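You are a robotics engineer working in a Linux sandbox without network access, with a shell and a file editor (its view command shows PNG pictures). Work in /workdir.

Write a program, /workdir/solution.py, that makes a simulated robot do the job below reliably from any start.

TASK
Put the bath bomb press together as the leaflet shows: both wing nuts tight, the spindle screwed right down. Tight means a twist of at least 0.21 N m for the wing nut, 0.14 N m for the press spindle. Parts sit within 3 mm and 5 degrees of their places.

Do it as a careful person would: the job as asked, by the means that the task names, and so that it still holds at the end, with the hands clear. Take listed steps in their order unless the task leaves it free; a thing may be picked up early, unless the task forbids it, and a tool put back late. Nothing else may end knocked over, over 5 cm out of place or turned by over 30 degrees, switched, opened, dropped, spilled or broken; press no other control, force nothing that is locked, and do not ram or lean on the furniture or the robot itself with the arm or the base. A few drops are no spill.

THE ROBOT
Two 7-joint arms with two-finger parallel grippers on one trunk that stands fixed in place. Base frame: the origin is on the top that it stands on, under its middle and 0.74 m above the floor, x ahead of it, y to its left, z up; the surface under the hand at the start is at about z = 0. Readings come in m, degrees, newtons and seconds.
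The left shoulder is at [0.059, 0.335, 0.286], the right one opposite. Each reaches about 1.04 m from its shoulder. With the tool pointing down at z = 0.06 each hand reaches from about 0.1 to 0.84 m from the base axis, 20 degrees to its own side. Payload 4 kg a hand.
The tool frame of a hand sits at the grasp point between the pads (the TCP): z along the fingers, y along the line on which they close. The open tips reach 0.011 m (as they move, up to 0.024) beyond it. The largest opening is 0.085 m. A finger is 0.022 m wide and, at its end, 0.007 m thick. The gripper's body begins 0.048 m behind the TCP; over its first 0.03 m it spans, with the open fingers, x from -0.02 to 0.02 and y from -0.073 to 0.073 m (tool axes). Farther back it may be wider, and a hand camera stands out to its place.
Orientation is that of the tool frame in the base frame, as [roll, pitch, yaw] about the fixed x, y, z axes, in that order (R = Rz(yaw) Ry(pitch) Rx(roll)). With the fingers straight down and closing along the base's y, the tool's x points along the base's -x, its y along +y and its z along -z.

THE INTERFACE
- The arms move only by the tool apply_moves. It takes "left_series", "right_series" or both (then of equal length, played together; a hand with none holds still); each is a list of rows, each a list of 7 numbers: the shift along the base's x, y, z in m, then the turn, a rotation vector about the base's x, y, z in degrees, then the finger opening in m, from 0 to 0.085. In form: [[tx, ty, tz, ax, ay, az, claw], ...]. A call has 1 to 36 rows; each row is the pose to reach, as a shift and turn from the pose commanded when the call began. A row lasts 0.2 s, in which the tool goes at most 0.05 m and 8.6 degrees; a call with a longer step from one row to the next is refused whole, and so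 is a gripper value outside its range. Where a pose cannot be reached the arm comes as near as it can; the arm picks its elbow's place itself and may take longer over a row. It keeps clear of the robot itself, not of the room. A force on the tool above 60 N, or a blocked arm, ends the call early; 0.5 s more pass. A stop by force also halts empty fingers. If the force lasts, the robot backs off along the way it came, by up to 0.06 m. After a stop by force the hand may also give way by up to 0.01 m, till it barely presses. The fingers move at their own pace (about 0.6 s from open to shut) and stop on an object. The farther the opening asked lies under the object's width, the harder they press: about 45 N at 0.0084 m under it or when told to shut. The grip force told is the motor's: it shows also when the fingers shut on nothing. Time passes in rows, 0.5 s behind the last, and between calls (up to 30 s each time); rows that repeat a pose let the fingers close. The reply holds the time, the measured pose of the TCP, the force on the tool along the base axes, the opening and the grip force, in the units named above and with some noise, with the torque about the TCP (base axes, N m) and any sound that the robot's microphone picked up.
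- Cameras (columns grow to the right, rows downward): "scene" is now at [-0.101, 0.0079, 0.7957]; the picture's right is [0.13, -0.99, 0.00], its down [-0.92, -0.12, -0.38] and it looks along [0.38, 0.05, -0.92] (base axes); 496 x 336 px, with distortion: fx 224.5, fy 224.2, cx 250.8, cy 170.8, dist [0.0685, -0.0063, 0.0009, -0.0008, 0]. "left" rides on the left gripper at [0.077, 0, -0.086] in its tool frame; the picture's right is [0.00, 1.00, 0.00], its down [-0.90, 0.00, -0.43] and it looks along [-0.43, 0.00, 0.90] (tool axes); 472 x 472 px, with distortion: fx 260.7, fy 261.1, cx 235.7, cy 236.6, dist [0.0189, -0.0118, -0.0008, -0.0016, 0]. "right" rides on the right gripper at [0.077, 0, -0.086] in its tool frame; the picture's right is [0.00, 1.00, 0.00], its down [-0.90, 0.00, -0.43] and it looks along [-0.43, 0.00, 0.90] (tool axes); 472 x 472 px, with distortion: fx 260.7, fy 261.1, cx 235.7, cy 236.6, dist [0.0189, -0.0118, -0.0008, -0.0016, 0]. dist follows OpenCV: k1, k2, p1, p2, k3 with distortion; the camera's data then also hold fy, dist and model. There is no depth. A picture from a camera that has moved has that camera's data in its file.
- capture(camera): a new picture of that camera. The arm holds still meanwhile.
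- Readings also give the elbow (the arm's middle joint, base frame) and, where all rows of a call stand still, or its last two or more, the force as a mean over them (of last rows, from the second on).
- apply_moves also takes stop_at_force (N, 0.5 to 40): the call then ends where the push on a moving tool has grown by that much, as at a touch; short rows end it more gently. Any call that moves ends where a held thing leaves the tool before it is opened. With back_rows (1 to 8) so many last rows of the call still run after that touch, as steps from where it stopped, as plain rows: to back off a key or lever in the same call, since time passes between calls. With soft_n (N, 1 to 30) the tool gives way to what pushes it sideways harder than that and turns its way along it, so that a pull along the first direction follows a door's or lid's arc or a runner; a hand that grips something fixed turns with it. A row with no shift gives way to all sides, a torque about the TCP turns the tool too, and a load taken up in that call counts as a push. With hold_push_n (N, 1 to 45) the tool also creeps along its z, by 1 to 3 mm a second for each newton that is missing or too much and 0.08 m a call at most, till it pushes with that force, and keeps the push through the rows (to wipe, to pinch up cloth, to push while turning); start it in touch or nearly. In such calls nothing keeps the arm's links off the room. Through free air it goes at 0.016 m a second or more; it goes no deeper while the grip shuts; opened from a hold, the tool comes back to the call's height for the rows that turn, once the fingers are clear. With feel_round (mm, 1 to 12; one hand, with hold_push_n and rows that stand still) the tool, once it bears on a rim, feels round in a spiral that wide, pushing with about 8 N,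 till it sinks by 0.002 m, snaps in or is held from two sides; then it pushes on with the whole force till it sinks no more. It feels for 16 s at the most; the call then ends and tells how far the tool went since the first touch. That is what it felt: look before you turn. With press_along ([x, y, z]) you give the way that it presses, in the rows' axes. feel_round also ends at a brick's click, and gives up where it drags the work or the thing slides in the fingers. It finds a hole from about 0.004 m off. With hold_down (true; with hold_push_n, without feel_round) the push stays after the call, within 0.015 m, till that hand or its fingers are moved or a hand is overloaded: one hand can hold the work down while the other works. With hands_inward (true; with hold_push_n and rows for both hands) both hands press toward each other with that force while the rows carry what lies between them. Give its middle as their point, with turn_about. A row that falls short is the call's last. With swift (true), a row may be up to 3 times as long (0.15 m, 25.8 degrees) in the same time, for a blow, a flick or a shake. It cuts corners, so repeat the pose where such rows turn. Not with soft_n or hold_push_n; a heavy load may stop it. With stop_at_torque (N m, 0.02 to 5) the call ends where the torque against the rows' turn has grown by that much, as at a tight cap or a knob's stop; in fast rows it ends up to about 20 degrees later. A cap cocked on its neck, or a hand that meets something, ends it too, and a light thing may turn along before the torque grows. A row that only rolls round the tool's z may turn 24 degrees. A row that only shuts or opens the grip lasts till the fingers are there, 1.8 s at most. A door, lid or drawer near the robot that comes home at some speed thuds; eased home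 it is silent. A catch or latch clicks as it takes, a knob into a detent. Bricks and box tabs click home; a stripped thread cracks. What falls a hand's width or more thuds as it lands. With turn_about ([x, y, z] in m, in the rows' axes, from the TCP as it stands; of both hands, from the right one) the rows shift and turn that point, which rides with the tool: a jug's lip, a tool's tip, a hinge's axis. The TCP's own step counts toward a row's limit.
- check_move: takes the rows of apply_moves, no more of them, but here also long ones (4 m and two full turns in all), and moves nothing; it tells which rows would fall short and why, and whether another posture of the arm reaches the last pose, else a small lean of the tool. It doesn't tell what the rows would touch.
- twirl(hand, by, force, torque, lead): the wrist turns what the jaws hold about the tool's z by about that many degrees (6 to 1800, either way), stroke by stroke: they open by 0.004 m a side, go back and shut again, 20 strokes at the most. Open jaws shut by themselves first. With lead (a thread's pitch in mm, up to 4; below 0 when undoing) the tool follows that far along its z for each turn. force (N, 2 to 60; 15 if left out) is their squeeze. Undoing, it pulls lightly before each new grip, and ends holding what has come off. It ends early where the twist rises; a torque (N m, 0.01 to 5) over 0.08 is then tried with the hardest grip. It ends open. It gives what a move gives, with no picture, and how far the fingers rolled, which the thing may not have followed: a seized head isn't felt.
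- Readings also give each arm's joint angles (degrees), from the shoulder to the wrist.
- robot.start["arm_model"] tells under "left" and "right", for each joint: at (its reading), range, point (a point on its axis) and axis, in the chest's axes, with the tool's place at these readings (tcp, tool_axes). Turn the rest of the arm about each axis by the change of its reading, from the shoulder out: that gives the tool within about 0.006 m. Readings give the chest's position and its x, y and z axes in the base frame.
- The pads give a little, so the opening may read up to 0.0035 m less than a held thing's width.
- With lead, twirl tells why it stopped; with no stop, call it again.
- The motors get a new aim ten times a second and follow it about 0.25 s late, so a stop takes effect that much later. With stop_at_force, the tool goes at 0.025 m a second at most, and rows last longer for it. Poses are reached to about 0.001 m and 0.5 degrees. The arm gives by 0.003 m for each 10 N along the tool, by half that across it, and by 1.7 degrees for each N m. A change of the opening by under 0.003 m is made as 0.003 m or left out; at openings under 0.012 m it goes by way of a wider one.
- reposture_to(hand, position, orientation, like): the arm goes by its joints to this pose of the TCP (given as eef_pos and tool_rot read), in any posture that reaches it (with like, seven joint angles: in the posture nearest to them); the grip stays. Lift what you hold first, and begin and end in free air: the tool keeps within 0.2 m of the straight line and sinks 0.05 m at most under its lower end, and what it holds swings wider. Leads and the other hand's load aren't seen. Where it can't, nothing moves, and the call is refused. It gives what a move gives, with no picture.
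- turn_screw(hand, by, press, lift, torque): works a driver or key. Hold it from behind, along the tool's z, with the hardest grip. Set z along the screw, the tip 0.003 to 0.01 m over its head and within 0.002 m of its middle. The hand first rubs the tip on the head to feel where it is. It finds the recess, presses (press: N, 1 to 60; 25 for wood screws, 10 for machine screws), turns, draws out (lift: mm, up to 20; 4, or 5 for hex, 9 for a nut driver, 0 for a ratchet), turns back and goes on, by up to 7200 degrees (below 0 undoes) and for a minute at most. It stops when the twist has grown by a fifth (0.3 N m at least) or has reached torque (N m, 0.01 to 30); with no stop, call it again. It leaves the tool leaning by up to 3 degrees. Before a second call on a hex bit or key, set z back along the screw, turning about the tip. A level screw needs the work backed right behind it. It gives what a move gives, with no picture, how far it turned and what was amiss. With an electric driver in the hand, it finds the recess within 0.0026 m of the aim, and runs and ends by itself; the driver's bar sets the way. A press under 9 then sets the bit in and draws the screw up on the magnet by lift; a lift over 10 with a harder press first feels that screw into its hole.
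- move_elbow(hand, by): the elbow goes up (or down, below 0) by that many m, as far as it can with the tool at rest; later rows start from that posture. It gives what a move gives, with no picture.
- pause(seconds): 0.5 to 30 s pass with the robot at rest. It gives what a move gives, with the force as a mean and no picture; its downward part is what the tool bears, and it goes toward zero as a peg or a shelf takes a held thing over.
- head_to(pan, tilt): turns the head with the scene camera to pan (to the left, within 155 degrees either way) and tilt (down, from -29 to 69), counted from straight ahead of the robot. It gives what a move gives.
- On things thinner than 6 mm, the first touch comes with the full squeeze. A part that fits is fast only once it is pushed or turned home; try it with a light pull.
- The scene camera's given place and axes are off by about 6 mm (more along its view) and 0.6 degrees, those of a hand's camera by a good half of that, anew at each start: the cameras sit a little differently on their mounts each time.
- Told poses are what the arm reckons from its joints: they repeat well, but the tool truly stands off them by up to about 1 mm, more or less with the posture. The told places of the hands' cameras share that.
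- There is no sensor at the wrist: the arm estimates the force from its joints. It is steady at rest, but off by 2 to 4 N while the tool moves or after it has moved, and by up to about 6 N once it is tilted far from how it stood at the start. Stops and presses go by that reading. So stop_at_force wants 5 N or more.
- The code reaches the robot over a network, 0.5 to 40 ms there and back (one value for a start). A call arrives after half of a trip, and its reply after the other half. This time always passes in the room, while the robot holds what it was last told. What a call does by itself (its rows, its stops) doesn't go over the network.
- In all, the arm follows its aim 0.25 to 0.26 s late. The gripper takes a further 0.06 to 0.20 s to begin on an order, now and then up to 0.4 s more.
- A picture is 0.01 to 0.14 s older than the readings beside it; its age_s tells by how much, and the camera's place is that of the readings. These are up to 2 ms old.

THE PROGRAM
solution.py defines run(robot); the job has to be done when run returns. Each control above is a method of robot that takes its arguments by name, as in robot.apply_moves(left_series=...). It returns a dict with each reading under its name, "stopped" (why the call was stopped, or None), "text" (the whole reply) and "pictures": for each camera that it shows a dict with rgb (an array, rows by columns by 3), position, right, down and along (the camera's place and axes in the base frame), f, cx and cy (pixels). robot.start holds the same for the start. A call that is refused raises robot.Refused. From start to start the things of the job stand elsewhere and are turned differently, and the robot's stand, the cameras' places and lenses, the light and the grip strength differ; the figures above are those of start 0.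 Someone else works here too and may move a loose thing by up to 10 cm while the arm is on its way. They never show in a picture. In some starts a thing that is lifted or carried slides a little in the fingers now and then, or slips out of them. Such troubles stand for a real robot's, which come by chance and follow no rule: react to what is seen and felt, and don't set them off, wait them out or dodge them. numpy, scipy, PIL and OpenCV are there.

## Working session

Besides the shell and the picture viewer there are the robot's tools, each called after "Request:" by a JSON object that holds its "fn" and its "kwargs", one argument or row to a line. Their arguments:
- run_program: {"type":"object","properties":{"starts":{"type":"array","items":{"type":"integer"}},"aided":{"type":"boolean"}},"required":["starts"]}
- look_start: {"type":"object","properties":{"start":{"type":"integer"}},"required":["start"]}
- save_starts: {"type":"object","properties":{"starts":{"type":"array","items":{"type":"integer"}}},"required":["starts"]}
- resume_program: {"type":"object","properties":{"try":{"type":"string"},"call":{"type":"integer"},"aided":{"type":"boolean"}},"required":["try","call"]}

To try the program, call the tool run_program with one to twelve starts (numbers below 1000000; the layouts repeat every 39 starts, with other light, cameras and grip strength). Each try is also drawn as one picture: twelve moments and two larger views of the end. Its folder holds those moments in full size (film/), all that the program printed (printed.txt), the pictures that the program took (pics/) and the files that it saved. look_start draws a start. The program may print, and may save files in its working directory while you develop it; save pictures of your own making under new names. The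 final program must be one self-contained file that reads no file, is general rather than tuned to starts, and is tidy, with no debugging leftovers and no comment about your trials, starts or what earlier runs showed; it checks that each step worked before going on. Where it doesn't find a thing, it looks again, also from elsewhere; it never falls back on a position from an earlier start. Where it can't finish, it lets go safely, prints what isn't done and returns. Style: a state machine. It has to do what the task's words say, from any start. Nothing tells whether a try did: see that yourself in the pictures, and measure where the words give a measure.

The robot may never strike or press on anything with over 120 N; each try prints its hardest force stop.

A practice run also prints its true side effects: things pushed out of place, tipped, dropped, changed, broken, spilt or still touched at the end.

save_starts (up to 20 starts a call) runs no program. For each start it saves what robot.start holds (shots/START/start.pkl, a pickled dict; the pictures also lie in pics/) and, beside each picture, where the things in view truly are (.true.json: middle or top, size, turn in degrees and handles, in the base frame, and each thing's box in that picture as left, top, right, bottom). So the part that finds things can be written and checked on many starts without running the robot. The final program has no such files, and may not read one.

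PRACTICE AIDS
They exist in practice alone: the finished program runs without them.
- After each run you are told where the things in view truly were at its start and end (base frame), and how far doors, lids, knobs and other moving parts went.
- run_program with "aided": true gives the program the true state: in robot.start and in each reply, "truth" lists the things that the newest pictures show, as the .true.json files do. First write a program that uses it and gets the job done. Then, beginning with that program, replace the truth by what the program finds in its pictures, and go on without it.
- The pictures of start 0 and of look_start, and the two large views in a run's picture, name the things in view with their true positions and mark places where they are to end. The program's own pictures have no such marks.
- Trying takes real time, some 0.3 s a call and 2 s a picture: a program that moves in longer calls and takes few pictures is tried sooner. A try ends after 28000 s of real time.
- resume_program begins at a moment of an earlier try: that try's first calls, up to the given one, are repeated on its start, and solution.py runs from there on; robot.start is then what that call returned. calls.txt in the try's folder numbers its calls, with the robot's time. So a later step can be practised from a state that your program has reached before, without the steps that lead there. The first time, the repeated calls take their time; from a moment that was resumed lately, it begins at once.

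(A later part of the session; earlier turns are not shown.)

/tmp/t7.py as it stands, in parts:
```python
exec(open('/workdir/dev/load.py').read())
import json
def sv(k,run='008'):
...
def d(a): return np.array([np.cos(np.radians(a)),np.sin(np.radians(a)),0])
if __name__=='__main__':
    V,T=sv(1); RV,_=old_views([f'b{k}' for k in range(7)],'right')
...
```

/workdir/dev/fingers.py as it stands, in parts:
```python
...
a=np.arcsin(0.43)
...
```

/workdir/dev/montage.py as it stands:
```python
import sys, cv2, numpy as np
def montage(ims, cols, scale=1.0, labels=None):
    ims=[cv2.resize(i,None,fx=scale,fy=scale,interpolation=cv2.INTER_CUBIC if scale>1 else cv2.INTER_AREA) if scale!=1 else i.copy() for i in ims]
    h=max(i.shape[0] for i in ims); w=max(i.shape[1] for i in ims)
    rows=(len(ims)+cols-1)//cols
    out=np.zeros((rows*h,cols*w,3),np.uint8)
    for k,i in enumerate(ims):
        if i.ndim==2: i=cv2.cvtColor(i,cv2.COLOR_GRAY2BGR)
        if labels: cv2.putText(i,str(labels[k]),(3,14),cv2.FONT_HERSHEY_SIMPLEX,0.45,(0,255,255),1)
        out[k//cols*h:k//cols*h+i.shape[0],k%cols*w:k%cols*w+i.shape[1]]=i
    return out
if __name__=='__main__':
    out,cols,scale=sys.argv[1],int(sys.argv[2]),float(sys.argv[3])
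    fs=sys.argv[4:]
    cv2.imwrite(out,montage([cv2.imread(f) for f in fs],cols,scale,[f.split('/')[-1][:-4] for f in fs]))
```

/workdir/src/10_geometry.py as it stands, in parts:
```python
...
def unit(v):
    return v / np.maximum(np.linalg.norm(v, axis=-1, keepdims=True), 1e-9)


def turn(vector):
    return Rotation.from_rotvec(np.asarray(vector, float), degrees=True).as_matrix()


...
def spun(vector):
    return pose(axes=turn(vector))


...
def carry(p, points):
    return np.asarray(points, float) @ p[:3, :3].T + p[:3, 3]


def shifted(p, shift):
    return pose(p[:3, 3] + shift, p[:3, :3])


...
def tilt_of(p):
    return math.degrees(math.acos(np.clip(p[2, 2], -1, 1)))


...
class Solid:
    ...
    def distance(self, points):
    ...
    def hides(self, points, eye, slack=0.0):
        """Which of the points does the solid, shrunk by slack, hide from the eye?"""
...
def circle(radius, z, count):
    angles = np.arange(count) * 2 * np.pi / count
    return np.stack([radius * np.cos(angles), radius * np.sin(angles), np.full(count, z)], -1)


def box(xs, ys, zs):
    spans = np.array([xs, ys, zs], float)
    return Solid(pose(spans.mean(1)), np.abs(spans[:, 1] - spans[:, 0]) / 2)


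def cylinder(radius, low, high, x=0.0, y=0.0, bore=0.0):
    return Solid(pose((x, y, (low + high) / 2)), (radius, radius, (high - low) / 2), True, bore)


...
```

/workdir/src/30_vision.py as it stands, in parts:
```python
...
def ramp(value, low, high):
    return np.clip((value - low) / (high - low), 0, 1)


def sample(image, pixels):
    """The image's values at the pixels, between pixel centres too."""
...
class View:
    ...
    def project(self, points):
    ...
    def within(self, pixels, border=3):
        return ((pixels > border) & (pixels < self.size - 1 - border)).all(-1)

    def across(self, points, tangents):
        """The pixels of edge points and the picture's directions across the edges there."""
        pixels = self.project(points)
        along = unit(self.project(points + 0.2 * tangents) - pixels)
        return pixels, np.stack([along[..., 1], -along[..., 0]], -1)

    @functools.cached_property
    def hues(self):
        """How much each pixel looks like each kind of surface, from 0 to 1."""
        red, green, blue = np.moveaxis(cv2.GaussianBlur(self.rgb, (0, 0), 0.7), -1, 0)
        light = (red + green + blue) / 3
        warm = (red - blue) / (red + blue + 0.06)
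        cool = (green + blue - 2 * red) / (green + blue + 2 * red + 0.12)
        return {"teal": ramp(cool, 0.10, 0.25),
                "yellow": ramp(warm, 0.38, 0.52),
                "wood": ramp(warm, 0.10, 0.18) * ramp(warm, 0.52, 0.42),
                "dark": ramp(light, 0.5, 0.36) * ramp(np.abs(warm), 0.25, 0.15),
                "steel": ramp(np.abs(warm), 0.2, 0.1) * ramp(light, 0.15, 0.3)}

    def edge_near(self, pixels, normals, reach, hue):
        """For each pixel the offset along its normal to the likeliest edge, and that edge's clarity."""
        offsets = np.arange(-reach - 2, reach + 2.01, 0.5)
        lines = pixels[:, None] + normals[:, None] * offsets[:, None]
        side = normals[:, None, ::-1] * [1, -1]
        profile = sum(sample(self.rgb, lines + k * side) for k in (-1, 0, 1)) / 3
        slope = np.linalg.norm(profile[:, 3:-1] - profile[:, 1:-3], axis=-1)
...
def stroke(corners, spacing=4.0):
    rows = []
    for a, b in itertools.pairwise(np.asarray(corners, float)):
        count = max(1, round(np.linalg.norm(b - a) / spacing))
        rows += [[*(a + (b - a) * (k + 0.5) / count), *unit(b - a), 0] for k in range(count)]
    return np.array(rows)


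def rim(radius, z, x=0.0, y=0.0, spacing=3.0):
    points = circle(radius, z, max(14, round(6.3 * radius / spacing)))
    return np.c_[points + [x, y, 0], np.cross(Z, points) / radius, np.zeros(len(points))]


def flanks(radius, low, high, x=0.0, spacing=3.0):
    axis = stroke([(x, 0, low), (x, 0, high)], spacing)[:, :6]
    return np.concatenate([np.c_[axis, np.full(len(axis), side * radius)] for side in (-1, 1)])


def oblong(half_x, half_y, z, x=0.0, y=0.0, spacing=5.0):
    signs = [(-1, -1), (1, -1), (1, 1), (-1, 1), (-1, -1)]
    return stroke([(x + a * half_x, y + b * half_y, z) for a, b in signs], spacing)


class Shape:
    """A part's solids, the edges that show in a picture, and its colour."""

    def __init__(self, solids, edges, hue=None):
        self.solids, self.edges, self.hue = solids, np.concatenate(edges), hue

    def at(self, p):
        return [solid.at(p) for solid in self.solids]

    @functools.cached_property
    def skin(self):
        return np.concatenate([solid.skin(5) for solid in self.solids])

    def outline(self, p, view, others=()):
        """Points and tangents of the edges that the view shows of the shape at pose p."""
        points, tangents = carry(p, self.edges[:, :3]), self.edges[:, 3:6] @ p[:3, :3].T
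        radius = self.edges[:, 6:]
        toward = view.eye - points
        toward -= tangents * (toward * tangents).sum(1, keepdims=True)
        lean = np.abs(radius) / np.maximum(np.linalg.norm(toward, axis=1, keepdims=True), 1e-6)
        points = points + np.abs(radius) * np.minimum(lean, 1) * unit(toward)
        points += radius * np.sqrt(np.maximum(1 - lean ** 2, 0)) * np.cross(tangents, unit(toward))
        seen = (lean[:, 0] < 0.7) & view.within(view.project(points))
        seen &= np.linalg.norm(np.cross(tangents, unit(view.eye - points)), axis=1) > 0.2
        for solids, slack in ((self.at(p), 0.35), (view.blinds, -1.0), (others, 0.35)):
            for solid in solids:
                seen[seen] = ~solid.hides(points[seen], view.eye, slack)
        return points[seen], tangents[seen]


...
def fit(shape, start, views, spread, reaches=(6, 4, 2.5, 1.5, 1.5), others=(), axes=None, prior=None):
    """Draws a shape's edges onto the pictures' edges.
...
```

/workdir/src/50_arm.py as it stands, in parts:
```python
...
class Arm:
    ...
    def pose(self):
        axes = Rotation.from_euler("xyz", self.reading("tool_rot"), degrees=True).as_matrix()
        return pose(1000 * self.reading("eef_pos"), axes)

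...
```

View /tmp/a.png

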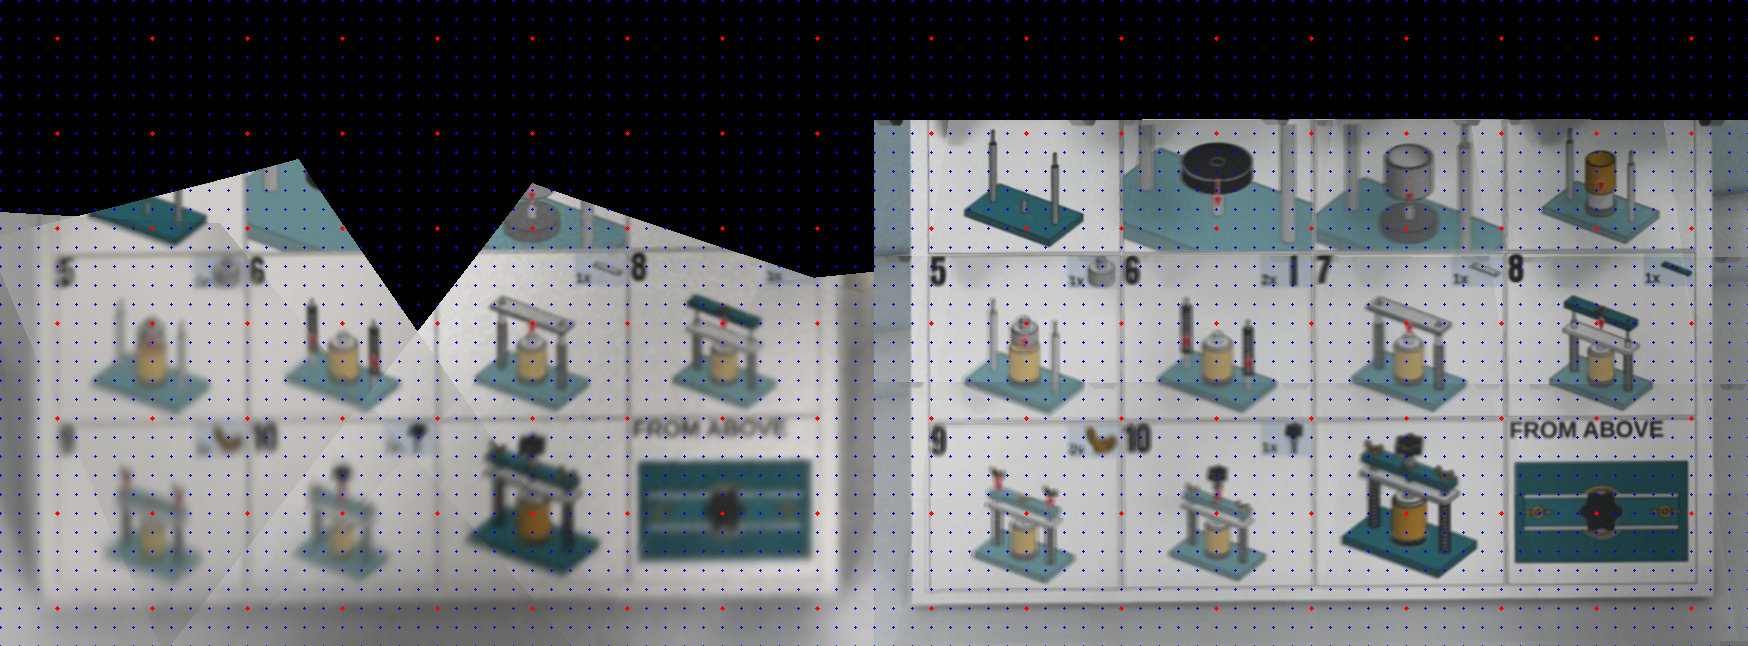

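```bash
cd /workdir; python3 - <<'EOF'
s=open('src/30_vision.py').read()
s=s.replace('''def flanks(radius, low, high, x=0.0, spacing=3.0):
    axis = stroke([(x, 0, low), (x, 0, high)], spacing)[:, :6]''','''def flanks(radius, low, high, x=0.0, y=0.0, spacing=3.0):
    axis = stroke([(x, y, low), (x, y, high)], spacing)[:, :6]''')
s=s.replace('''    """A part's solids, the edges that show in a picture, and its colour."""

    def __init__(self, solids, edges, hue=None):
        self.solids, self.edges, self.hue = solids, np.concatenate(edges), hue
''','''    """A thing's solids, the edges that show in a picture, its colour and points that have it."""

    def __init__(self, solids, edges, hue=None, marks=()):
        self.solids, self.edges = solids, np.concatenate(edges)
        self.hue, self.marks = hue, np.array(marks, float)
''')
s=s.replace('''        return {"teal": ramp(cool, 0.10, 0.25),
                "yellow": ramp(warm, 0.38, 0.52),
                "wood": ramp(warm, 0.10, 0.18) * ramp(warm, 0.52, 0.42),
                "dark": ramp(light, 0.5, 0.36) * ramp(np.abs(warm), 0.25, 0.15),
                "steel": ramp(np.abs(warm), 0.2, 0.1) * ramp(light, 0.15, 0.3)}
''','''        golden = (green - blue) / (green + blue + 0.05)
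        grey = ramp(np.abs(warm), 0.24, 0.12)
        grain = cv2.GaussianBlur(np.abs(self.rgb.mean(-1) - cv2.GaussianBlur(light, (0, 0), 2)), (0, 0), 1.5)
        return {"teal": ramp(cool, 0.08, 0.2),
                "yellow": ramp(golden, 0.28, 0.4) * ramp(warm, 0.2, 0.3),
                "wood": ramp(warm, 0.10, 0.18) * ramp(golden, 0.42, 0.32),
                "dark": grey * ramp(light, 0.52, 0.38),
                "steel": grey * ramp(light, 0.15, 0.3),
                "wire": ramp(np.abs(warm), 0.3, 0.15) * ramp(grain / (light + 0.2), 0.02, 0.06)}
''')
s=s.replace("        if hue:\n            member","        if hue in (\"teal\", \"yellow\", \"dark\"):\n            member")
open('src/30_vision.py','w').write(s)
EOF
cat > src/40_things.py <<'EOF'
# ---------------------------------------------------------------- the things of the job

def drum(radius, low, high, x=0.0, y=0.0, spacing=3.0):
    """The edges of a cylinder."""
    return np.concatenate([rim(radius, low, x, y, spacing), rim(radius, high, x, y, spacing),
                           flanks(radius, low, high, x, y, spacing)])


def along_z(low, high, count, x=0.0, y=0.0):
    return np.linspace((x, y, low), (x, y, high), count)


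def patch(xs, ys, z):
    return [(x, y, z) for x in xs for y in ys]


POSTS = (-70.0, 70.0)
PLATE_TOP, PIN_TOP, SHOULDER, STUD_TOP = 14.0, 42.0, 143.0, 169.0
BOARD_TOP, RAIL_TOP, BLOCK_TOP, PEG_TOP = 8.0, 20.0, 42.0, 36.0
BLOCK, SPRING_PEGS, NUT_PEGS = (65.0, 63.0), ((0.0, 45.0), (-75.0, 45.0)), ((-85.0, 63.0), (-20.0, 63.0))

BASE = Shape(
    [box((-95, 95), (-55, 55), (0, PLATE_TOP)), cylinder(4, PLATE_TOP, PIN_TOP),
     *(cylinder(6, PLATE_TOP, SHOULDER, x) for x in POSTS),
     *(cylinder(3, SHOULDER, STUD_TOP, x) for x in POSTS)],
    [oblong(95, 55, PLATE_TOP), flanks(4, 17, 39, spacing=2),
     *(flanks(5.9, 20, 139, x, spacing=5) for x in POSTS), *(rim(5.6, 142.6, x) for x in POSTS),
     *(flanks(2.9, 146, 166, x, spacing=1.5) for x in POSTS)],
    "teal", patch((-85, -40, 40, 85), (-44, -20, 20, 44), PLATE_TOP))

BOARD_MARKS = patch((-110, -55, 0, 55, 110), (-80, 0, 80), BOARD_TOP)
DIE_BOARD = Shape(
    [box((-120, 120), (-90, 90), (0, BOARD_TOP)), *(cylinder(5, BOARD_TOP, PEG_TOP, *at) for at in SPRING_PEGS)],
    [oblong(120, 90, BOARD_TOP, spacing=8)], "wood", BOARD_MARKS)
BAR_BOARD = Shape(
    [box((-120, 120), (-90, 90), (0, BOARD_TOP)),
     *(box((x - 5, x + 5), (-87, 32), (BOARD_TOP, RAIL_TOP)) for x in (-45, 45)),
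     *(cylinder(2.5, BOARD_TOP, 17, *at) for at in NUT_PEGS),
     box((BLOCK[0] - 18, BLOCK[0] + 18), (BLOCK[1] - 18, BLOCK[1] + 18), (BOARD_TOP, BLOCK_TOP))],
    [oblong(120, 90, BOARD_TOP, spacing=10), oblong(18, 18, BLOCK_TOP, *BLOCK, spacing=3),
     rim(6.8, BLOCK_TOP, *BLOCK, spacing=1.5)], "wood", BOARD_MARKS)

SHEET = pose((0, -97, 0), turn(X * 60.5))
LEAFLET = Shape(
    [box((-210, 210), (0, 303), (-6, 0)).at(SHEET), box((-210, 210), (45, 97), (0, 250))],
    [stroke(carry(SHEET, corners), 8) for corners in (
        [(-210, 300, 0), (-210, 3, 0), (210, 3, 0), (210, 300, 0)],
        [(106, 25, 0), (198, 25, 0), (198, 77, 0), (106, 77, 0), (106, 25, 0)])],
    "teal", carry(SHEET, patch((115, 135, 170, 190), (32, 70), 0) + patch((-170, -70, 30, 130), (118,), 0)
                  + patch((-165, -65, 30, 70), (28,), 0) + patch((-150, -80, -20, 80), (200,), 0)))

RING = Shape([cylinder(29, 0, 14, bore=5.2)], [drum(28.9, 0, 14), rim(5.4, 14, spacing=1.5)],
             "dark", np.r_[circle(14, 13, 5), circle(24, 13, 10)])
LOWER_DIE = Shape([cylinder(24, 0, 38)], [drum(24, 0, 38), rim(22.5, 38)],
                  "steel", np.r_[circle(9, 38, 4), circle(19, 38, 8)])
SLEEVE = Shape([cylinder(28, 0, 62, bore=25)], [drum(27.9, 0, 62), rim(25.3, 62), rim(25.3, 0)],
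               "yellow", np.r_[circle(26, 31, 10), circle(26, 54, 10)])
UPPER_DIE = Shape([cylinder(24, 0, 29), cylinder(9, 29, 48)],
                  [drum(23.9, 0, 29), rim(8.8, 47.5, spacing=1.3), flanks(9, 31, 46, spacing=1.3)],
                  "steel", np.r_[circle(4, 48, 3), circle(17, 29, 8)])
SPRING = Shape([cylinder(10, 0, 102, bore=7.5)], [flanks(9.6, 2, 100), rim(10, 1), rim(10, 101, spacing=1.5),
                                                  rim(8, 101, spacing=1.5)],
               "wire", along_z(8, 96, 12))
PLATEN = Shape([box((-85, 85), (-20, 20), (0, 8))],
               [oblong(85, 19.9, 8), oblong(85, 19.9, 0, spacing=10), *(rim(6.65, 8, x, spacing=1.5) for x in POSTS)],
               "steel", patch((-55, -28, 0, 28, 55), (-12, 12), 8))
CROSS_BAR = Shape([box((-85, 85), (-15, 15), (0, 14)), cylinder(12, 14, 18)],
                  [oblong(85, 14.9, 14), oblong(85, 14.9, 0, spacing=10), rim(12, 17.8, spacing=2),
                   rim(6.25, 18, spacing=1.5), *(rim(3.4, 14, x, spacing=1.1) for x in POSTS)],
                  "teal", patch((-80, -55, -40, -25, 25, 40, 55, 80), (-7, 7), 11))

WING = [(7, 2.7), (11.5, 5), (14.5, 8), (16.3, 11.5), (16.6, 14.5), (16, 17.5), (14.3, 19.3), (12, 19.6),
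        (9.7, 18.3), (8.2, 14.7), (6.3, 9.5)]
WING_NUT = Shape(
    [cylinder(7, 0, 9.4),
     *(box((-3.6, 3.6), (-1.5, 1.5), (-7.5, 7.5)).at(pose((side * 11.4, 0, 11.7), turn(Y * side * 18)))
       for side in (-1, 1))],
    [drum(7, 0, 9.4, spacing=1.5), rim(3, 9.4),
     *(stroke([(side * x, y, z) for x, z in WING], 1.8) for side in (-1, 1) for y in (-1.3, 1.3))],
    "yellow", [(side * x, 0, z) for x, z in ((3, 3), (4, 7), (10, 7), (12, 11), (13, 16)) for side in (-1, 1)])

LOBES = circle(19, 0, 6)[:, :2]
STAR = [(21.3 + 2.7 * math.cos(6 * a)) * np.array([math.cos(a), math.sin(a)]) for a in np.radians(range(0, 361, 6))]
SPINDLE = Shape(
    [cylinder(5.8, 0, 60), cylinder(10, 32, 37), cylinder(18.4, 60, 76), *(cylinder(4.6, 60, 76, *at) for at in LOBES)],
    [flanks(5.6, 4, 31, spacing=2), rim(4, 0), drum(10, 32, 37), flanks(6, 38, 59, spacing=2),
     *(stroke([(*at, z) for at in STAR]) for z in (60.3, 75.7)), *(flanks(5, 61, 75, *at) for at in LOBES)],
    "dark", np.r_[circle(8, 70, 3), circle(17, 69, 6)])
EOF
cat > src/34_search.py <<'EOF'
# ---------------------------------------------------------------- searching the table

class Search:
    """What several views show on level planes over a stretch of the table.

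    A thing's edges and colour agree between the views only on the planes where they truly lie.
    """

    CELL, LEVEL, BORDER = 2.0, 4.0, 20

    def __init__(self, views, low, high):
        self.views = views
        self.corner = np.array(low, float) - self.CELL * self.BORDER
        coarse = np.ceil(((np.array(high) - low) / self.CELL + 2 * self.BORDER) / 4).astype(int)
        self.shape = tuple(4 * coarse)
        steps = [self.corner[k] + self.CELL * (4 * np.arange(coarse[k]) + 1.5) for k in (0, 1)]
        self.lattice = np.stack(np.meshgrid(*steps, [0.0], indexing="ij"), -1)[:, :, 0]
        self.planes = {}

    def plane(self, level, hue):
        """A hue on one plane; for no hue the edges, as a vector at twice their normal's angle."""
        if (level, hue) not in self.planes:
            total, weights = 0.0, 0.4
            points = self.lattice + Z * level * self.LEVEL
            for view in self.views:
                pixels = view.project(points)
                weight = view.free(pixels) * ramp(unit(view.eye - points)[..., 2], 0.55, 0.85)
                pixels, weight = (cv2.resize(a.astype(np.float32), self.shape[::-1]) for a in (pixels, weight))
                image = cv2.remap(view.hues[hue] if hue else view.rgb, pixels, None, cv2.INTER_LINEAR)
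                total = total + weight * (image if hue else self.edge_field(image))
                weights = weights + weight
            self.planes[level, hue] = np.round(127 * total / weights).astype(np.int8)
        return self.planes[level, hue]

    @staticmethod
    def edge_field(image):
        def mean(a):
            return cv2.transform(a, np.full((1, 3), 1 / 3))

        dx, dy = cv2.Sobel(image, -1, 0, 1, scale=0.25), cv2.Sobel(image, -1, 1, 0, scale=0.25)
        xx, yy, xy = mean(dx * dx), mean(dy * dy), mean(dx * dy)
        strength = xx + yy + (0.09 * (mean(image) + 0.25)) ** 2
        return np.stack([cv2.GaussianBlur(a / strength, (0, 0), 0.8) for a in (xx - yy, 2 * xy)])

    def gather(self, cells, points, hue):
        """The planes' values under the points, set off from each cell."""
        offsets = np.round(points[:, :2] / self.CELL).astype(int) @ [self.shape[1], 1]
        for offset, height in zip(offsets, points[:, 2]):
            plane = self.plane(round(height / self.LEVEL), hue)
            yield plane.reshape(*plane.shape[:-2], -1).take(cells + offset, axis=-1, mode="clip")

    def likely_cells(self, shape, p):
        """Every other cell round which the shape's hue shows, and some edge."""
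        marks = carry(p, shape.marks)
        level = round(marks[:, 2].mean() / self.LEVEL)
        spread = max(2.0, np.abs(marks[:, :2]).mean() / self.CELL)
        coloured = cv2.GaussianBlur(self.plane(level, shape.hue).astype(np.float32), (0, 0), spread)
        busy = cv2.GaussianBlur(np.hypot(*self.plane(level, None).astype(np.float32)), (0, 0), spread)
        likely = np.zeros(self.shape, bool)
        inner = (slice(self.BORDER, -self.BORDER, 2),) * 2
        likely[inner] = ((coloured > 12) & (busy > 6))[inner]
        return np.flatnonzero(likely)

    def guesses(self, shape, rests, count):
        """The likeliest poses of a shape that rests in one of the given ways, apart from each other."""
        centre = shape.marks.mean(0)
        rests = [shifted(p, -carry(p, centre) * [1, 1, 0]) for p in rests]
        cells = functools.reduce(np.union1d, (self.likely_cells(shape, p) for p in (rests[0], rests[-1])))
        best, which = np.zeros(len(cells)), np.zeros(len(cells), int)
        for index, p in enumerate(rests):
            points, tangents = shape.plan(p)
            double = 2 * np.arctan2(tangents[:, 1], tangents[:, 0])
            wanted = -np.stack([np.cos(double), np.sin(double)], 1).astype(np.float32)
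            edges = sum(w @ values for w, values in zip(wanted, self.gather(cells, points, None)))
            colour = sum(v.astype(np.float32) for v in self.gather(cells, carry(p, shape.marks), shape.hue))
            score = np.maximum(edges / len(points) + 10, 0) * colour / len(shape.marks)
            which[score > best] = index
            best = np.maximum(best, score)
        places = self.corner + self.CELL * np.stack(np.unravel_index(cells, self.shape), 1)
        found = []
        while len(found) < count and best.any():
            top = best.argmax()
            found.append(shifted(rests[which[top]], [*places[top], 0]))
            best[np.linalg.norm(places - places[top], axis=1) < 18] = 0
        return found
EOF
python3 - <<'EOF'
s=open('/workdir/src/30_vision.py').read()
s=s.replace('''    def across(self, points, tangents):''','''    @functools.cached_property
    def unblocked(self):
        """A mask of the pixels that the blinds leave free."""
        mask = np.ones(self.size[::-1], np.uint8)
        for solid in self.blinds:
            cv2.fillConvexPoly(mask, cv2.convexHull(self.project(solid.skin(15)).astype(np.int32)), 0)
        return cv2.erode(mask, np.ones((7, 7)))

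    def free(self, pixels):
        return self.within(pixels) & (sample(self.unblocked, pixels) > 0)

    def across(self, points, tangents):''')
s=s.replace('''    def outline(self, p, view, others=()):''','''    def plan(self, p, most=60):
        """Points and tangents of the level edges that show from above."""
        points, tangents = carry(p, self.edges[:, :3]), self.edges[:, 3:6] @ p[:3, :3].T
        points += self.edges[:, 6:] * unit(np.cross(tangents, Z))
        seen = np.abs(tangents[:, 2]) < 0.6
        for solid in self.at(p):
            seen[seen] = solid.distance(points[seen] + 3 * Z) > 0.3
        keep = np.unique(np.linspace(0, seen.sum() - 1, most).astype(int))
        return points[seen][keep], tangents[seen][keep]

    def colour_match(self, p, views, others=()):
        """How well the views show the shape's hue at its marks."""
        marks, values = carry(p, self.marks), [np.zeros(1)]
        for view in views:
            seen = view.free(view.project(marks))
            for solid in others:
                seen[seen] = ~solid.hides(marks[seen], view.eye)
            values.append(sample(view.hues[self.hue], view.project(marks))[seen])
        return float(np.concatenate(values).mean())

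    def outline(self, p, view, others=()):''')
open('/workdir/src/30_vision.py','w').write(s)
s=open('/tmp/t7.py').read().split("if __name__")[0].replace("exec(open('/workdir/dev/load.py').read())\n","")
open('/workdir/dev/load.py','a').write(s)
EOF
cat > /tmp/t9.py <<'EOF'
exec(open('/workdir/dev/load.py').read())
def rests(shape,ways,floors,period,step):
    out=[]
    for tilt,roll in ways:
        for yaw in np.arange(0,period if tilt==0 else 360,step):
            p=spun(Z*yaw)@spun(X*tilt)@spun(Z*roll); low=carry(p,shape.skin)[:,2].min()
            out+=[shifted(p,Z*(f-low)) for f in floors]
    return out
R={'press base':(BASE,rests(BASE,[(0,0)],[0],180,4)),'bar and nut board':(BAR_BOARD,rests(BAR_BOARD,[(0,0)],[0],360,4)),
'die and spring board':(DIE_BOARD,rests(DIE_BOARD,[(0,0)],[0],180,4)),
'leaflet':(LEAFLET,[spun(Z*y) for y in range(-120,-60,2)]),
'press platen':(PLATEN,rests(PLATEN,[(0,0)],[20],180,4)),'cross bar':(CROSS_BAR,rests(CROSS_BAR,[(0,0)],[20],180,4)),
'return spring':(SPRING,rests(SPRING,[(0,0)],[8],1,4)),
'wing nut':(WING_NUT,rests(WING_NUT,[(0,0),(90,0)],[0,8],180,15)),
'press spindle':(SPINDLE,rests(SPINDLE,[(0,0),(90,0),(75,0)],[0,8],60,15))}
for n,s in (('riser ring',RING),('lower die',LOWER_DIE),('mould sleeve',SLEEVE),('upper die',UPPER_DIE)): R[n]=(s,rests(s,[(0,0)],[0,8],1,45)+rests(s,[(13,0)],[0],1,45))
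for k in map(int,sys.argv[1:]):
    V,T=sv(k); S=Search(V,(80,-520),(660,640)); print('==',k)
    for n,(sh,rs) in R.items():
        t=time.time(); G=S.guesses(sh,rs,4); t1=time.time()-t; o=''
        for g in G:
            big=n in('press base','leaflet') or 'board' in n
            f=fit(sh,g,V,[6,6,1.5,.5,.5,4] if big else [5,5,4,8,8,10],reaches=(4,3,2,1.5))
            c=carry(f.pose,(sh.skin.min(0)+sh.skin.max(0))/2)
            e=min(np.linalg.norm(c[:2]-1000*np.array(u['centre'][:2])) for u in T[n])
            o+=f' | e={e:5.1f} s={f.support:.2f} c={sh.colour_match(f.pose,V):.2f} t={tilt_of(f.pose):3.0f}'
        print(f'{n[-13:]:13} {T[n][0]["tilt"]:2} {t1:.1f} {time.time()-t-t1:.1f}',o)
    print(len(S.planes))
EOF
python3 /tmp/t9.py 1 2 3 16
```

```text
== 1
press base     0 0.5 0.3  | e=  2.7 s=0.39 c=0.86 t=  0 | e= 15.1 s=0.19 c=0.67 t=  0 | e= 26.6 s=0.16 c=0.63 t=  0 | e= 14.8 s=0.18 c=0.76 t=  0
and nut board  0 0.7 0.2  | e=  0.7 s=0.38 c=0.53 t=  0 | e=531.6 s=0.21 c=0.67 t=  0 | e= 47.2 s=0.14 c=0.54 t=  0 | e=510.2 s=0.11 c=0.44 t=  0
 spring board  0 0.2 0.2  | e=  1.6 s=0.34 c=0.67 t=  0 | e=531.8 s=0.41 c=0.53 t=  0 | e=515.8 s=0.15 c=0.54 t=  0 | e= 38.8 s=0.22 c=0.48 t=  0
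leaflet        0 0.6 0.2  | e=258.6 s=0.21 c=0.29 t=  0 | e=263.7 s=0.20 c=0.31 t=  0 | e=232.1 s=0.15 c=0.30 t=  0 | e=333.6 s=0.24 c=0.44 t=  0
press platen   0 0.5 0.1  | e=  0.2 s=0.71 c=0.97 t=  1 | e= 20.5 s=0.41 c=0.97 t=  1 | e= 21.1 s=0.36 c=0.97 t=  2 | e= 47.2 s=0.26 c=0.92 t=  1
cross bar      0 0.2 0.1  | e=  0.5 s=0.77 c=0.96 t=  1 | e= 22.9 s=0.32 c=0.70 t=  2 | e= 18.1 s=0.39 c=0.78 t=  2 | e=244.4 s=0.10 c=0.71 t=  3
return spring  0 0.3 0.1  | e=472.7 s=0.37 c=0.64 t=  2 | e=389.1 s=0.41 c=0.58 t=  1 | e=  3.3 s=0.46 c=0.78 t=  1 | e=428.8 s=0.38 c=0.75 t=  2
wing nut      90 0.1 0.1  | e=279.1 s=0.13 c=0.87 t= 82 | e=297.1 s=0.14 c=0.83 t= 85 | e=  1.4 s=0.49 c=0.40 t= 91 | e=311.0 s=0.18 c=0.79 t= 87
press spindle  3 0.7 0.1  | e=  0.3 s=0.60 c=0.93 t=  4 | e=893.4 s=0.11 c=0.63 t= 90 | e=889.8 s=0.12 c=0.63 t= 90 | e=889.3 s=0.11 c=0.63 t= 89
riser ring     0 0.0 0.1  | e=  1.9 s=0.52 c=0.96 t=  8 | e= 19.3 s=0.18 c=0.75 t= 15 | e= 18.2 s=0.11 c=0.74 t= 11 | e=107.4 s=0.08 c=0.79 t=  8
lower die      0 0.1 0.1  | e= 72.4 s=0.52 c=0.97 t=  1 | e=  1.5 s=0.48 c=0.97 t=  2 | e=462.8 s=0.08 c=0.90 t=  9 | e=608.7 s=0.20 c=0.92 t=  7
mould sleeve   0 0.3 0.1  | e=  2.3 s=0.42 c=0.79 t=  1 | e= 15.3 s=0.22 c=0.48 t= 21 | e= 16.9 s=0.16 c=0.56 t= 17 | e= 18.8 s=0.16 c=0.55 t= 18
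upper die      0 0.2 0.1  | e=  1.0 s=0.53 c=0.97 t=  2 | e= 69.9 s=0.28 c=0.97 t=  6 | e=433.4 s=0.26 c=0.85 t= 15 | e=627.0 s=0.20 c=0.97 t=  2
84
== 2
press base     0 0.4 0.2  | e=  0.6 s=0.59 c=0.89 t=  0 | e= 12.1 s=0.24 c=0.71 t=  1 | e= 32.1 s=0.19 c=0.74 t=  1 | e= 11.6 s=0.22 c=0.83 t=  1
and nut board  0 0.5 0.2  | e=  0.5 s=0.49 c=0.53 t=  0 | e=510.4 s=0.14 c=0.72 t=  0 | e= 41.5 s=0.23 c=0.64 t=  0 | e= 14.2 s=0.26 c=0.42 t=  0
 spring board  0 0.2 0.1  | e=508.5 s=0.45 c=0.53 t=  0 | e=  2.7 s=0.26 c=0.71 t=  0 | e=516.5 s=0.27 c=0.63 t=  0 | e=506.1 s=0.24 c=0.50 t=  0
leaflet        0 0.4 0.1  | e=284.7 s=0.30 c=0.30 t=  1 | e=304.9 s=0.13 c=0.45 t=  0 | e=292.9 s=0.31 c=0.29 t=  1 | e=299.9 s=0.15 c=0.42 t=  0
press platen   0 0.3 0.1  | e=  0.7 s=0.65 c=0.98 t=  1 | e= 21.8 s=0.36 c=0.98 t=  2 | e= 21.1 s=0.35 c=0.98 t=  2 | e= 45.3 s=0.30 c=0.91 t=  3
cross bar      0 0.2 0.2  | e=  0.6 s=0.69 c=0.94 t=  1 | e= 18.7 s=0.32 c=0.71 t=  3 | e= 23.0 s=0.30 c=0.68 t=  3 | e=231.3 s=0.12 c=0.90 t=  8
return spring  0 0.3 0.1  | e=  2.7 s=0.39 c=0.95 t=  2 | e=  5.9 s=0.47 c=0.96 t=  3 | e= 62.6 s=0.14 c=0.69 t=  2 | e=319.3 s=0.32 c=0.57 t=  1
wing nut      90 0.1 0.1  | e=  0.2 s=0.58 c=0.78 t= 92 | e=342.0 s=0.17 c=0.68 t= 92 | e=368.4 s=0.22 c=0.76 t= 90 | e=353.2 s=0.20 c=0.58 t= 89
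press spindle 90 0.7 0.1  | e=  0.5 s=0.59 c=0.96 t= 90 | e=301.8 s=0.12 c=0.64 t= 93 | e=399.8 s=0.11 c=0.77 t= 92 | e=303.7 s=0.10 c=0.54 t= 91
riser ring    11 0.0 0.1  | e=  0.6 s=0.78 c=0.66 t= 12 | e=514.6 s=0.17 c=0.77 t= 12 | e= 18.7 s=0.22 c=0.60 t= 18 | e=818.2 s=0.12 c=0.92 t= 12
lower die     12 0.1 0.1  | e=175.1 s=0.52 c=0.97 t=  1 | e=  1.8 s=0.48 c=0.97 t= 14 | e=572.0 s=0.22 c=0.98 t= 12 | e=265.3 s=0.25 c=0.90 t= 13
mould sleeve   9 0.3 0.1  | e=  1.8 s=0.51 c=0.82 t= 10 | e= 16.0 s=0.12 c=0.45 t= 14 | e= 46.7 s=0.14 c=0.21 t= 12 | e= 35.9 s=0.10 c=0.27 t=  3
upper die      0 0.2 0.1  | e=  1.4 s=0.59 c=0.97 t=  1 | e=179.2 s=0.38 c=0.96 t= 10 | e=108.0 s=0.23 c=0.89 t= 12 | e=184.2 s=0.25 c=0.97 t= 16
84
== 3
press base     0 0.4 0.2  | e=  1.0 s=0.49 c=0.90 t=  0 | e= 18.8 s=0.15 c=0.72 t=  0 | e= 22.0 s=0.14 c=0.65 t=  0 | e= 32.4 s=0.14 c=0.73 t=  0
and nut board  0 0.4 0.2  | e=  1.0 s=0.48 c=0.55 t=  0 | e=532.7 s=0.22 c=0.70 t=  0 | e= 46.9 s=0.24 c=0.55 t=  0 | e= 19.7 s=0.22 c=0.40 t=  0
 spring board  0 0.1 0.1  | e=531.2 s=0.46 c=0.55 t=  0 | e=  1.3 s=0.40 c=0.70 t=  0 | e=537.0 s=0.29 c=0.56 t=  0 | e=559.5 s=0.23 c=0.57 t=  0
leaflet        0 0.4 0.1  | e=283.3 s=0.10 c=0.55 t=  0 | e=329.6 s=0.12 c=0.42 t=  0 | e=373.7 s=0.13 c=0.32 t=  0 | e=333.6 s=0.12 c=0.39 t=  0
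press platen   0 0.3 0.1  | e=  1.1 s=0.59 c=0.98 t=  1 | e= 22.1 s=0.32 c=0.98 t=  3 | e= 20.2 s=0.35 c=0.98 t=  3 | e= 45.1 s=0.26 c=0.89 t=  4
cross bar      0 0.2 0.1  | e=  0.8 s=0.67 c=0.98 t=  2 | e= 24.0 s=0.26 c=0.70 t=  5 | e= 21.4 s=0.31 c=0.71 t=  7 | e=258.9 s=0.10 c=0.89 t=  8
return spring  0 0.3 0.1  | e=  1.7 s=0.31 c=0.80 t=  1 | e=  2.5 s=0.40 c=0.85 t=  1 | e=109.9 s=0.22 c=0.62 t=  2 | e=325.7 s=0.37 c=0.58 t=  3
wing nut      90 0.1 0.1  | e=  1.6 s=0.40 c=0.89 t= 93 | e=  0.5 s=0.47 c=0.65 t= 88 | e=363.3 s=0.26 c=0.67 t= 99 | e=330.6 s=0.20 c=0.74 t= 88
press spindle 75 0.9 0.3  | e=  1.4 s=0.56 c=0.95 t= 75 | e=226.9 s=0.10 c=0.85 t= 89 | e=260.4 s=0.12 c=0.64 t= 89 | e=312.8 s=0.14 c=0.79 t= 92
riser ring     0 0.0 0.2  | e=  1.3 s=0.67 c=0.91 t=  3 | e= 10.4 s=0.27 c=0.80 t= 21 | e=858.5 s=0.14 c=0.79 t= 10 | e=860.3 s=0.16 c=0.78 t=  4
lower die      0 0.2 0.2  | e=  1.8 s=0.42 c=0.97 t=  1 | e= 96.9 s=0.40 c=0.96 t=  6 | e=168.8 s=0.22 c=0.79 t= 13 | e=653.0 s=0.24 c=0.96 t= 13
mould sleeve  10 0.4 0.1  | e=  2.0 s=0.39 c=0.80 t=  9 | e= 20.7 s=0.17 c=0.43 t= 16 | e= 15.2 s=0.12 c=0.44 t= 15 | e= 12.0 s=0.14 c=0.46 t= 16
upper die      0 0.2 0.1  | e=  1.5 s=0.45 c=0.96 t=  2 | e= 98.8 s=0.27 c=0.97 t= 14 | e= 82.3 s=0.22 c=0.79 t= 18 | e=596.8 s=0.19 c=0.98 t= 14
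84
== 16
press base     0 0.4 0.2  | e=  0.7 s=0.55 c=0.90 t=  0 | e= 19.0 s=0.21 c=0.72 t=  1 | e= 15.6 s=0.21 c=0.67 t=  0 | e= 35.9 s=0.16 c=0.67 t=  0
and nut board  0 0.4 0.1  | e=  0.1 s=0.50 c=0.52 t=  0 | e=552.3 s=0.23 c=0.66 t=  0 | e= 44.3 s=0.17 c=0.55 t=  0 | e= 16.4 s=0.21 c=0.36 t=  0
 spring board  0 0.1 0.1  | e=  1.1 s=0.42 c=0.67 t=  0 | e=551.2 s=0.48 c=0.52 t=  0 | e=550.5 s=0.30 c=0.56 t=  0 | e= 50.0 s=0.16 c=0.53 t=  0
leaflet        0 0.4 0.1  | e=294.3 s=0.11 c=0.59 t=  0 | e=314.3 s=0.09 c=0.58 t=  0 | e=195.9 s=0.13 c=0.41 t=  0 | e=342.7 s=0.08 c=0.52 t=  0
press platen   0 0.3 0.1  | e=  0.5 s=0.61 c=0.97 t=  2 | e= 21.4 s=0.33 c=0.97 t=  3 | e= 22.0 s=0.35 c=0.97 t=  3 | e=291.3 s=0.31 c=0.86 t=  7
cross bar      0 0.2 0.1  | e=  0.3 s=0.73 c=0.97 t=  2 | e= 17.7 s=0.34 c=0.77 t=  5 | e= 18.6 s=0.31 c=0.71 t=  7 | e=282.8 s=0.11 c=0.85 t=  4
return spring  0 0.3 0.1  | e=  1.5 s=0.53 c=0.89 t=  1 | e=  2.7 s=0.38 c=0.73 t=  2 | e=411.8 s=0.33 c=0.55 t=  2 | e=498.2 s=0.38 c=0.60 t=  1
wing nut       0 0.1 0.1  | e=398.5 s=0.16 c=0.86 t= 86 | e=383.9 s=0.17 c=0.79 t= 87 | e=404.7 s=0.19 c=0.64 t= 79 | e=417.0 s=0.13 c=0.61 t= 88
press spindle 90 0.7 0.2  | e=  0.7 s=0.50 c=0.96 t= 91 | e=942.2 s=0.15 c=0.74 t= 90 | e= 96.0 s=0.23 c=0.34 t= 90 | e=968.4 s=0.06 c=0.84 t= 92
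riser ring     0 0.0 0.1  | e=  0.6 s=0.66 c=0.99 t=  1 | e= 16.4 s=0.15 c=0.82 t= 13 | e=537.7 s=0.24 c=0.62 t= 22 | e= 19.8 s=0.10 c=0.70 t= 15
lower die      0 0.1 0.1  | e=  0.5 s=0.48 c=0.97 t=  2 | e=110.5 s=0.41 c=0.98 t=  1 | e=612.3 s=0.24 c=0.96 t=  8 | e=710.1 s=0.25 c=0.97 t= 12
mould sleeve   0 0.3 0.1  | e=  0.7 s=0.55 c=0.80 t=  0 | e= 23.3 s=0.15 c=0.37 t= 18 | e= 15.3 s=0.21 c=0.55 t= 16 | e= 23.3 s=0.14 c=0.35 t= 13
upper die      0 0.2 0.1  | e=108.3 s=0.33 c=0.97 t=  7 | e=  0.2 s=0.50 c=0.97 t=  1 | e=491.3 s=0.24 c=0.97 t= 12 | e=574.1 s=0.15 c=0.97 t= 13
84
```

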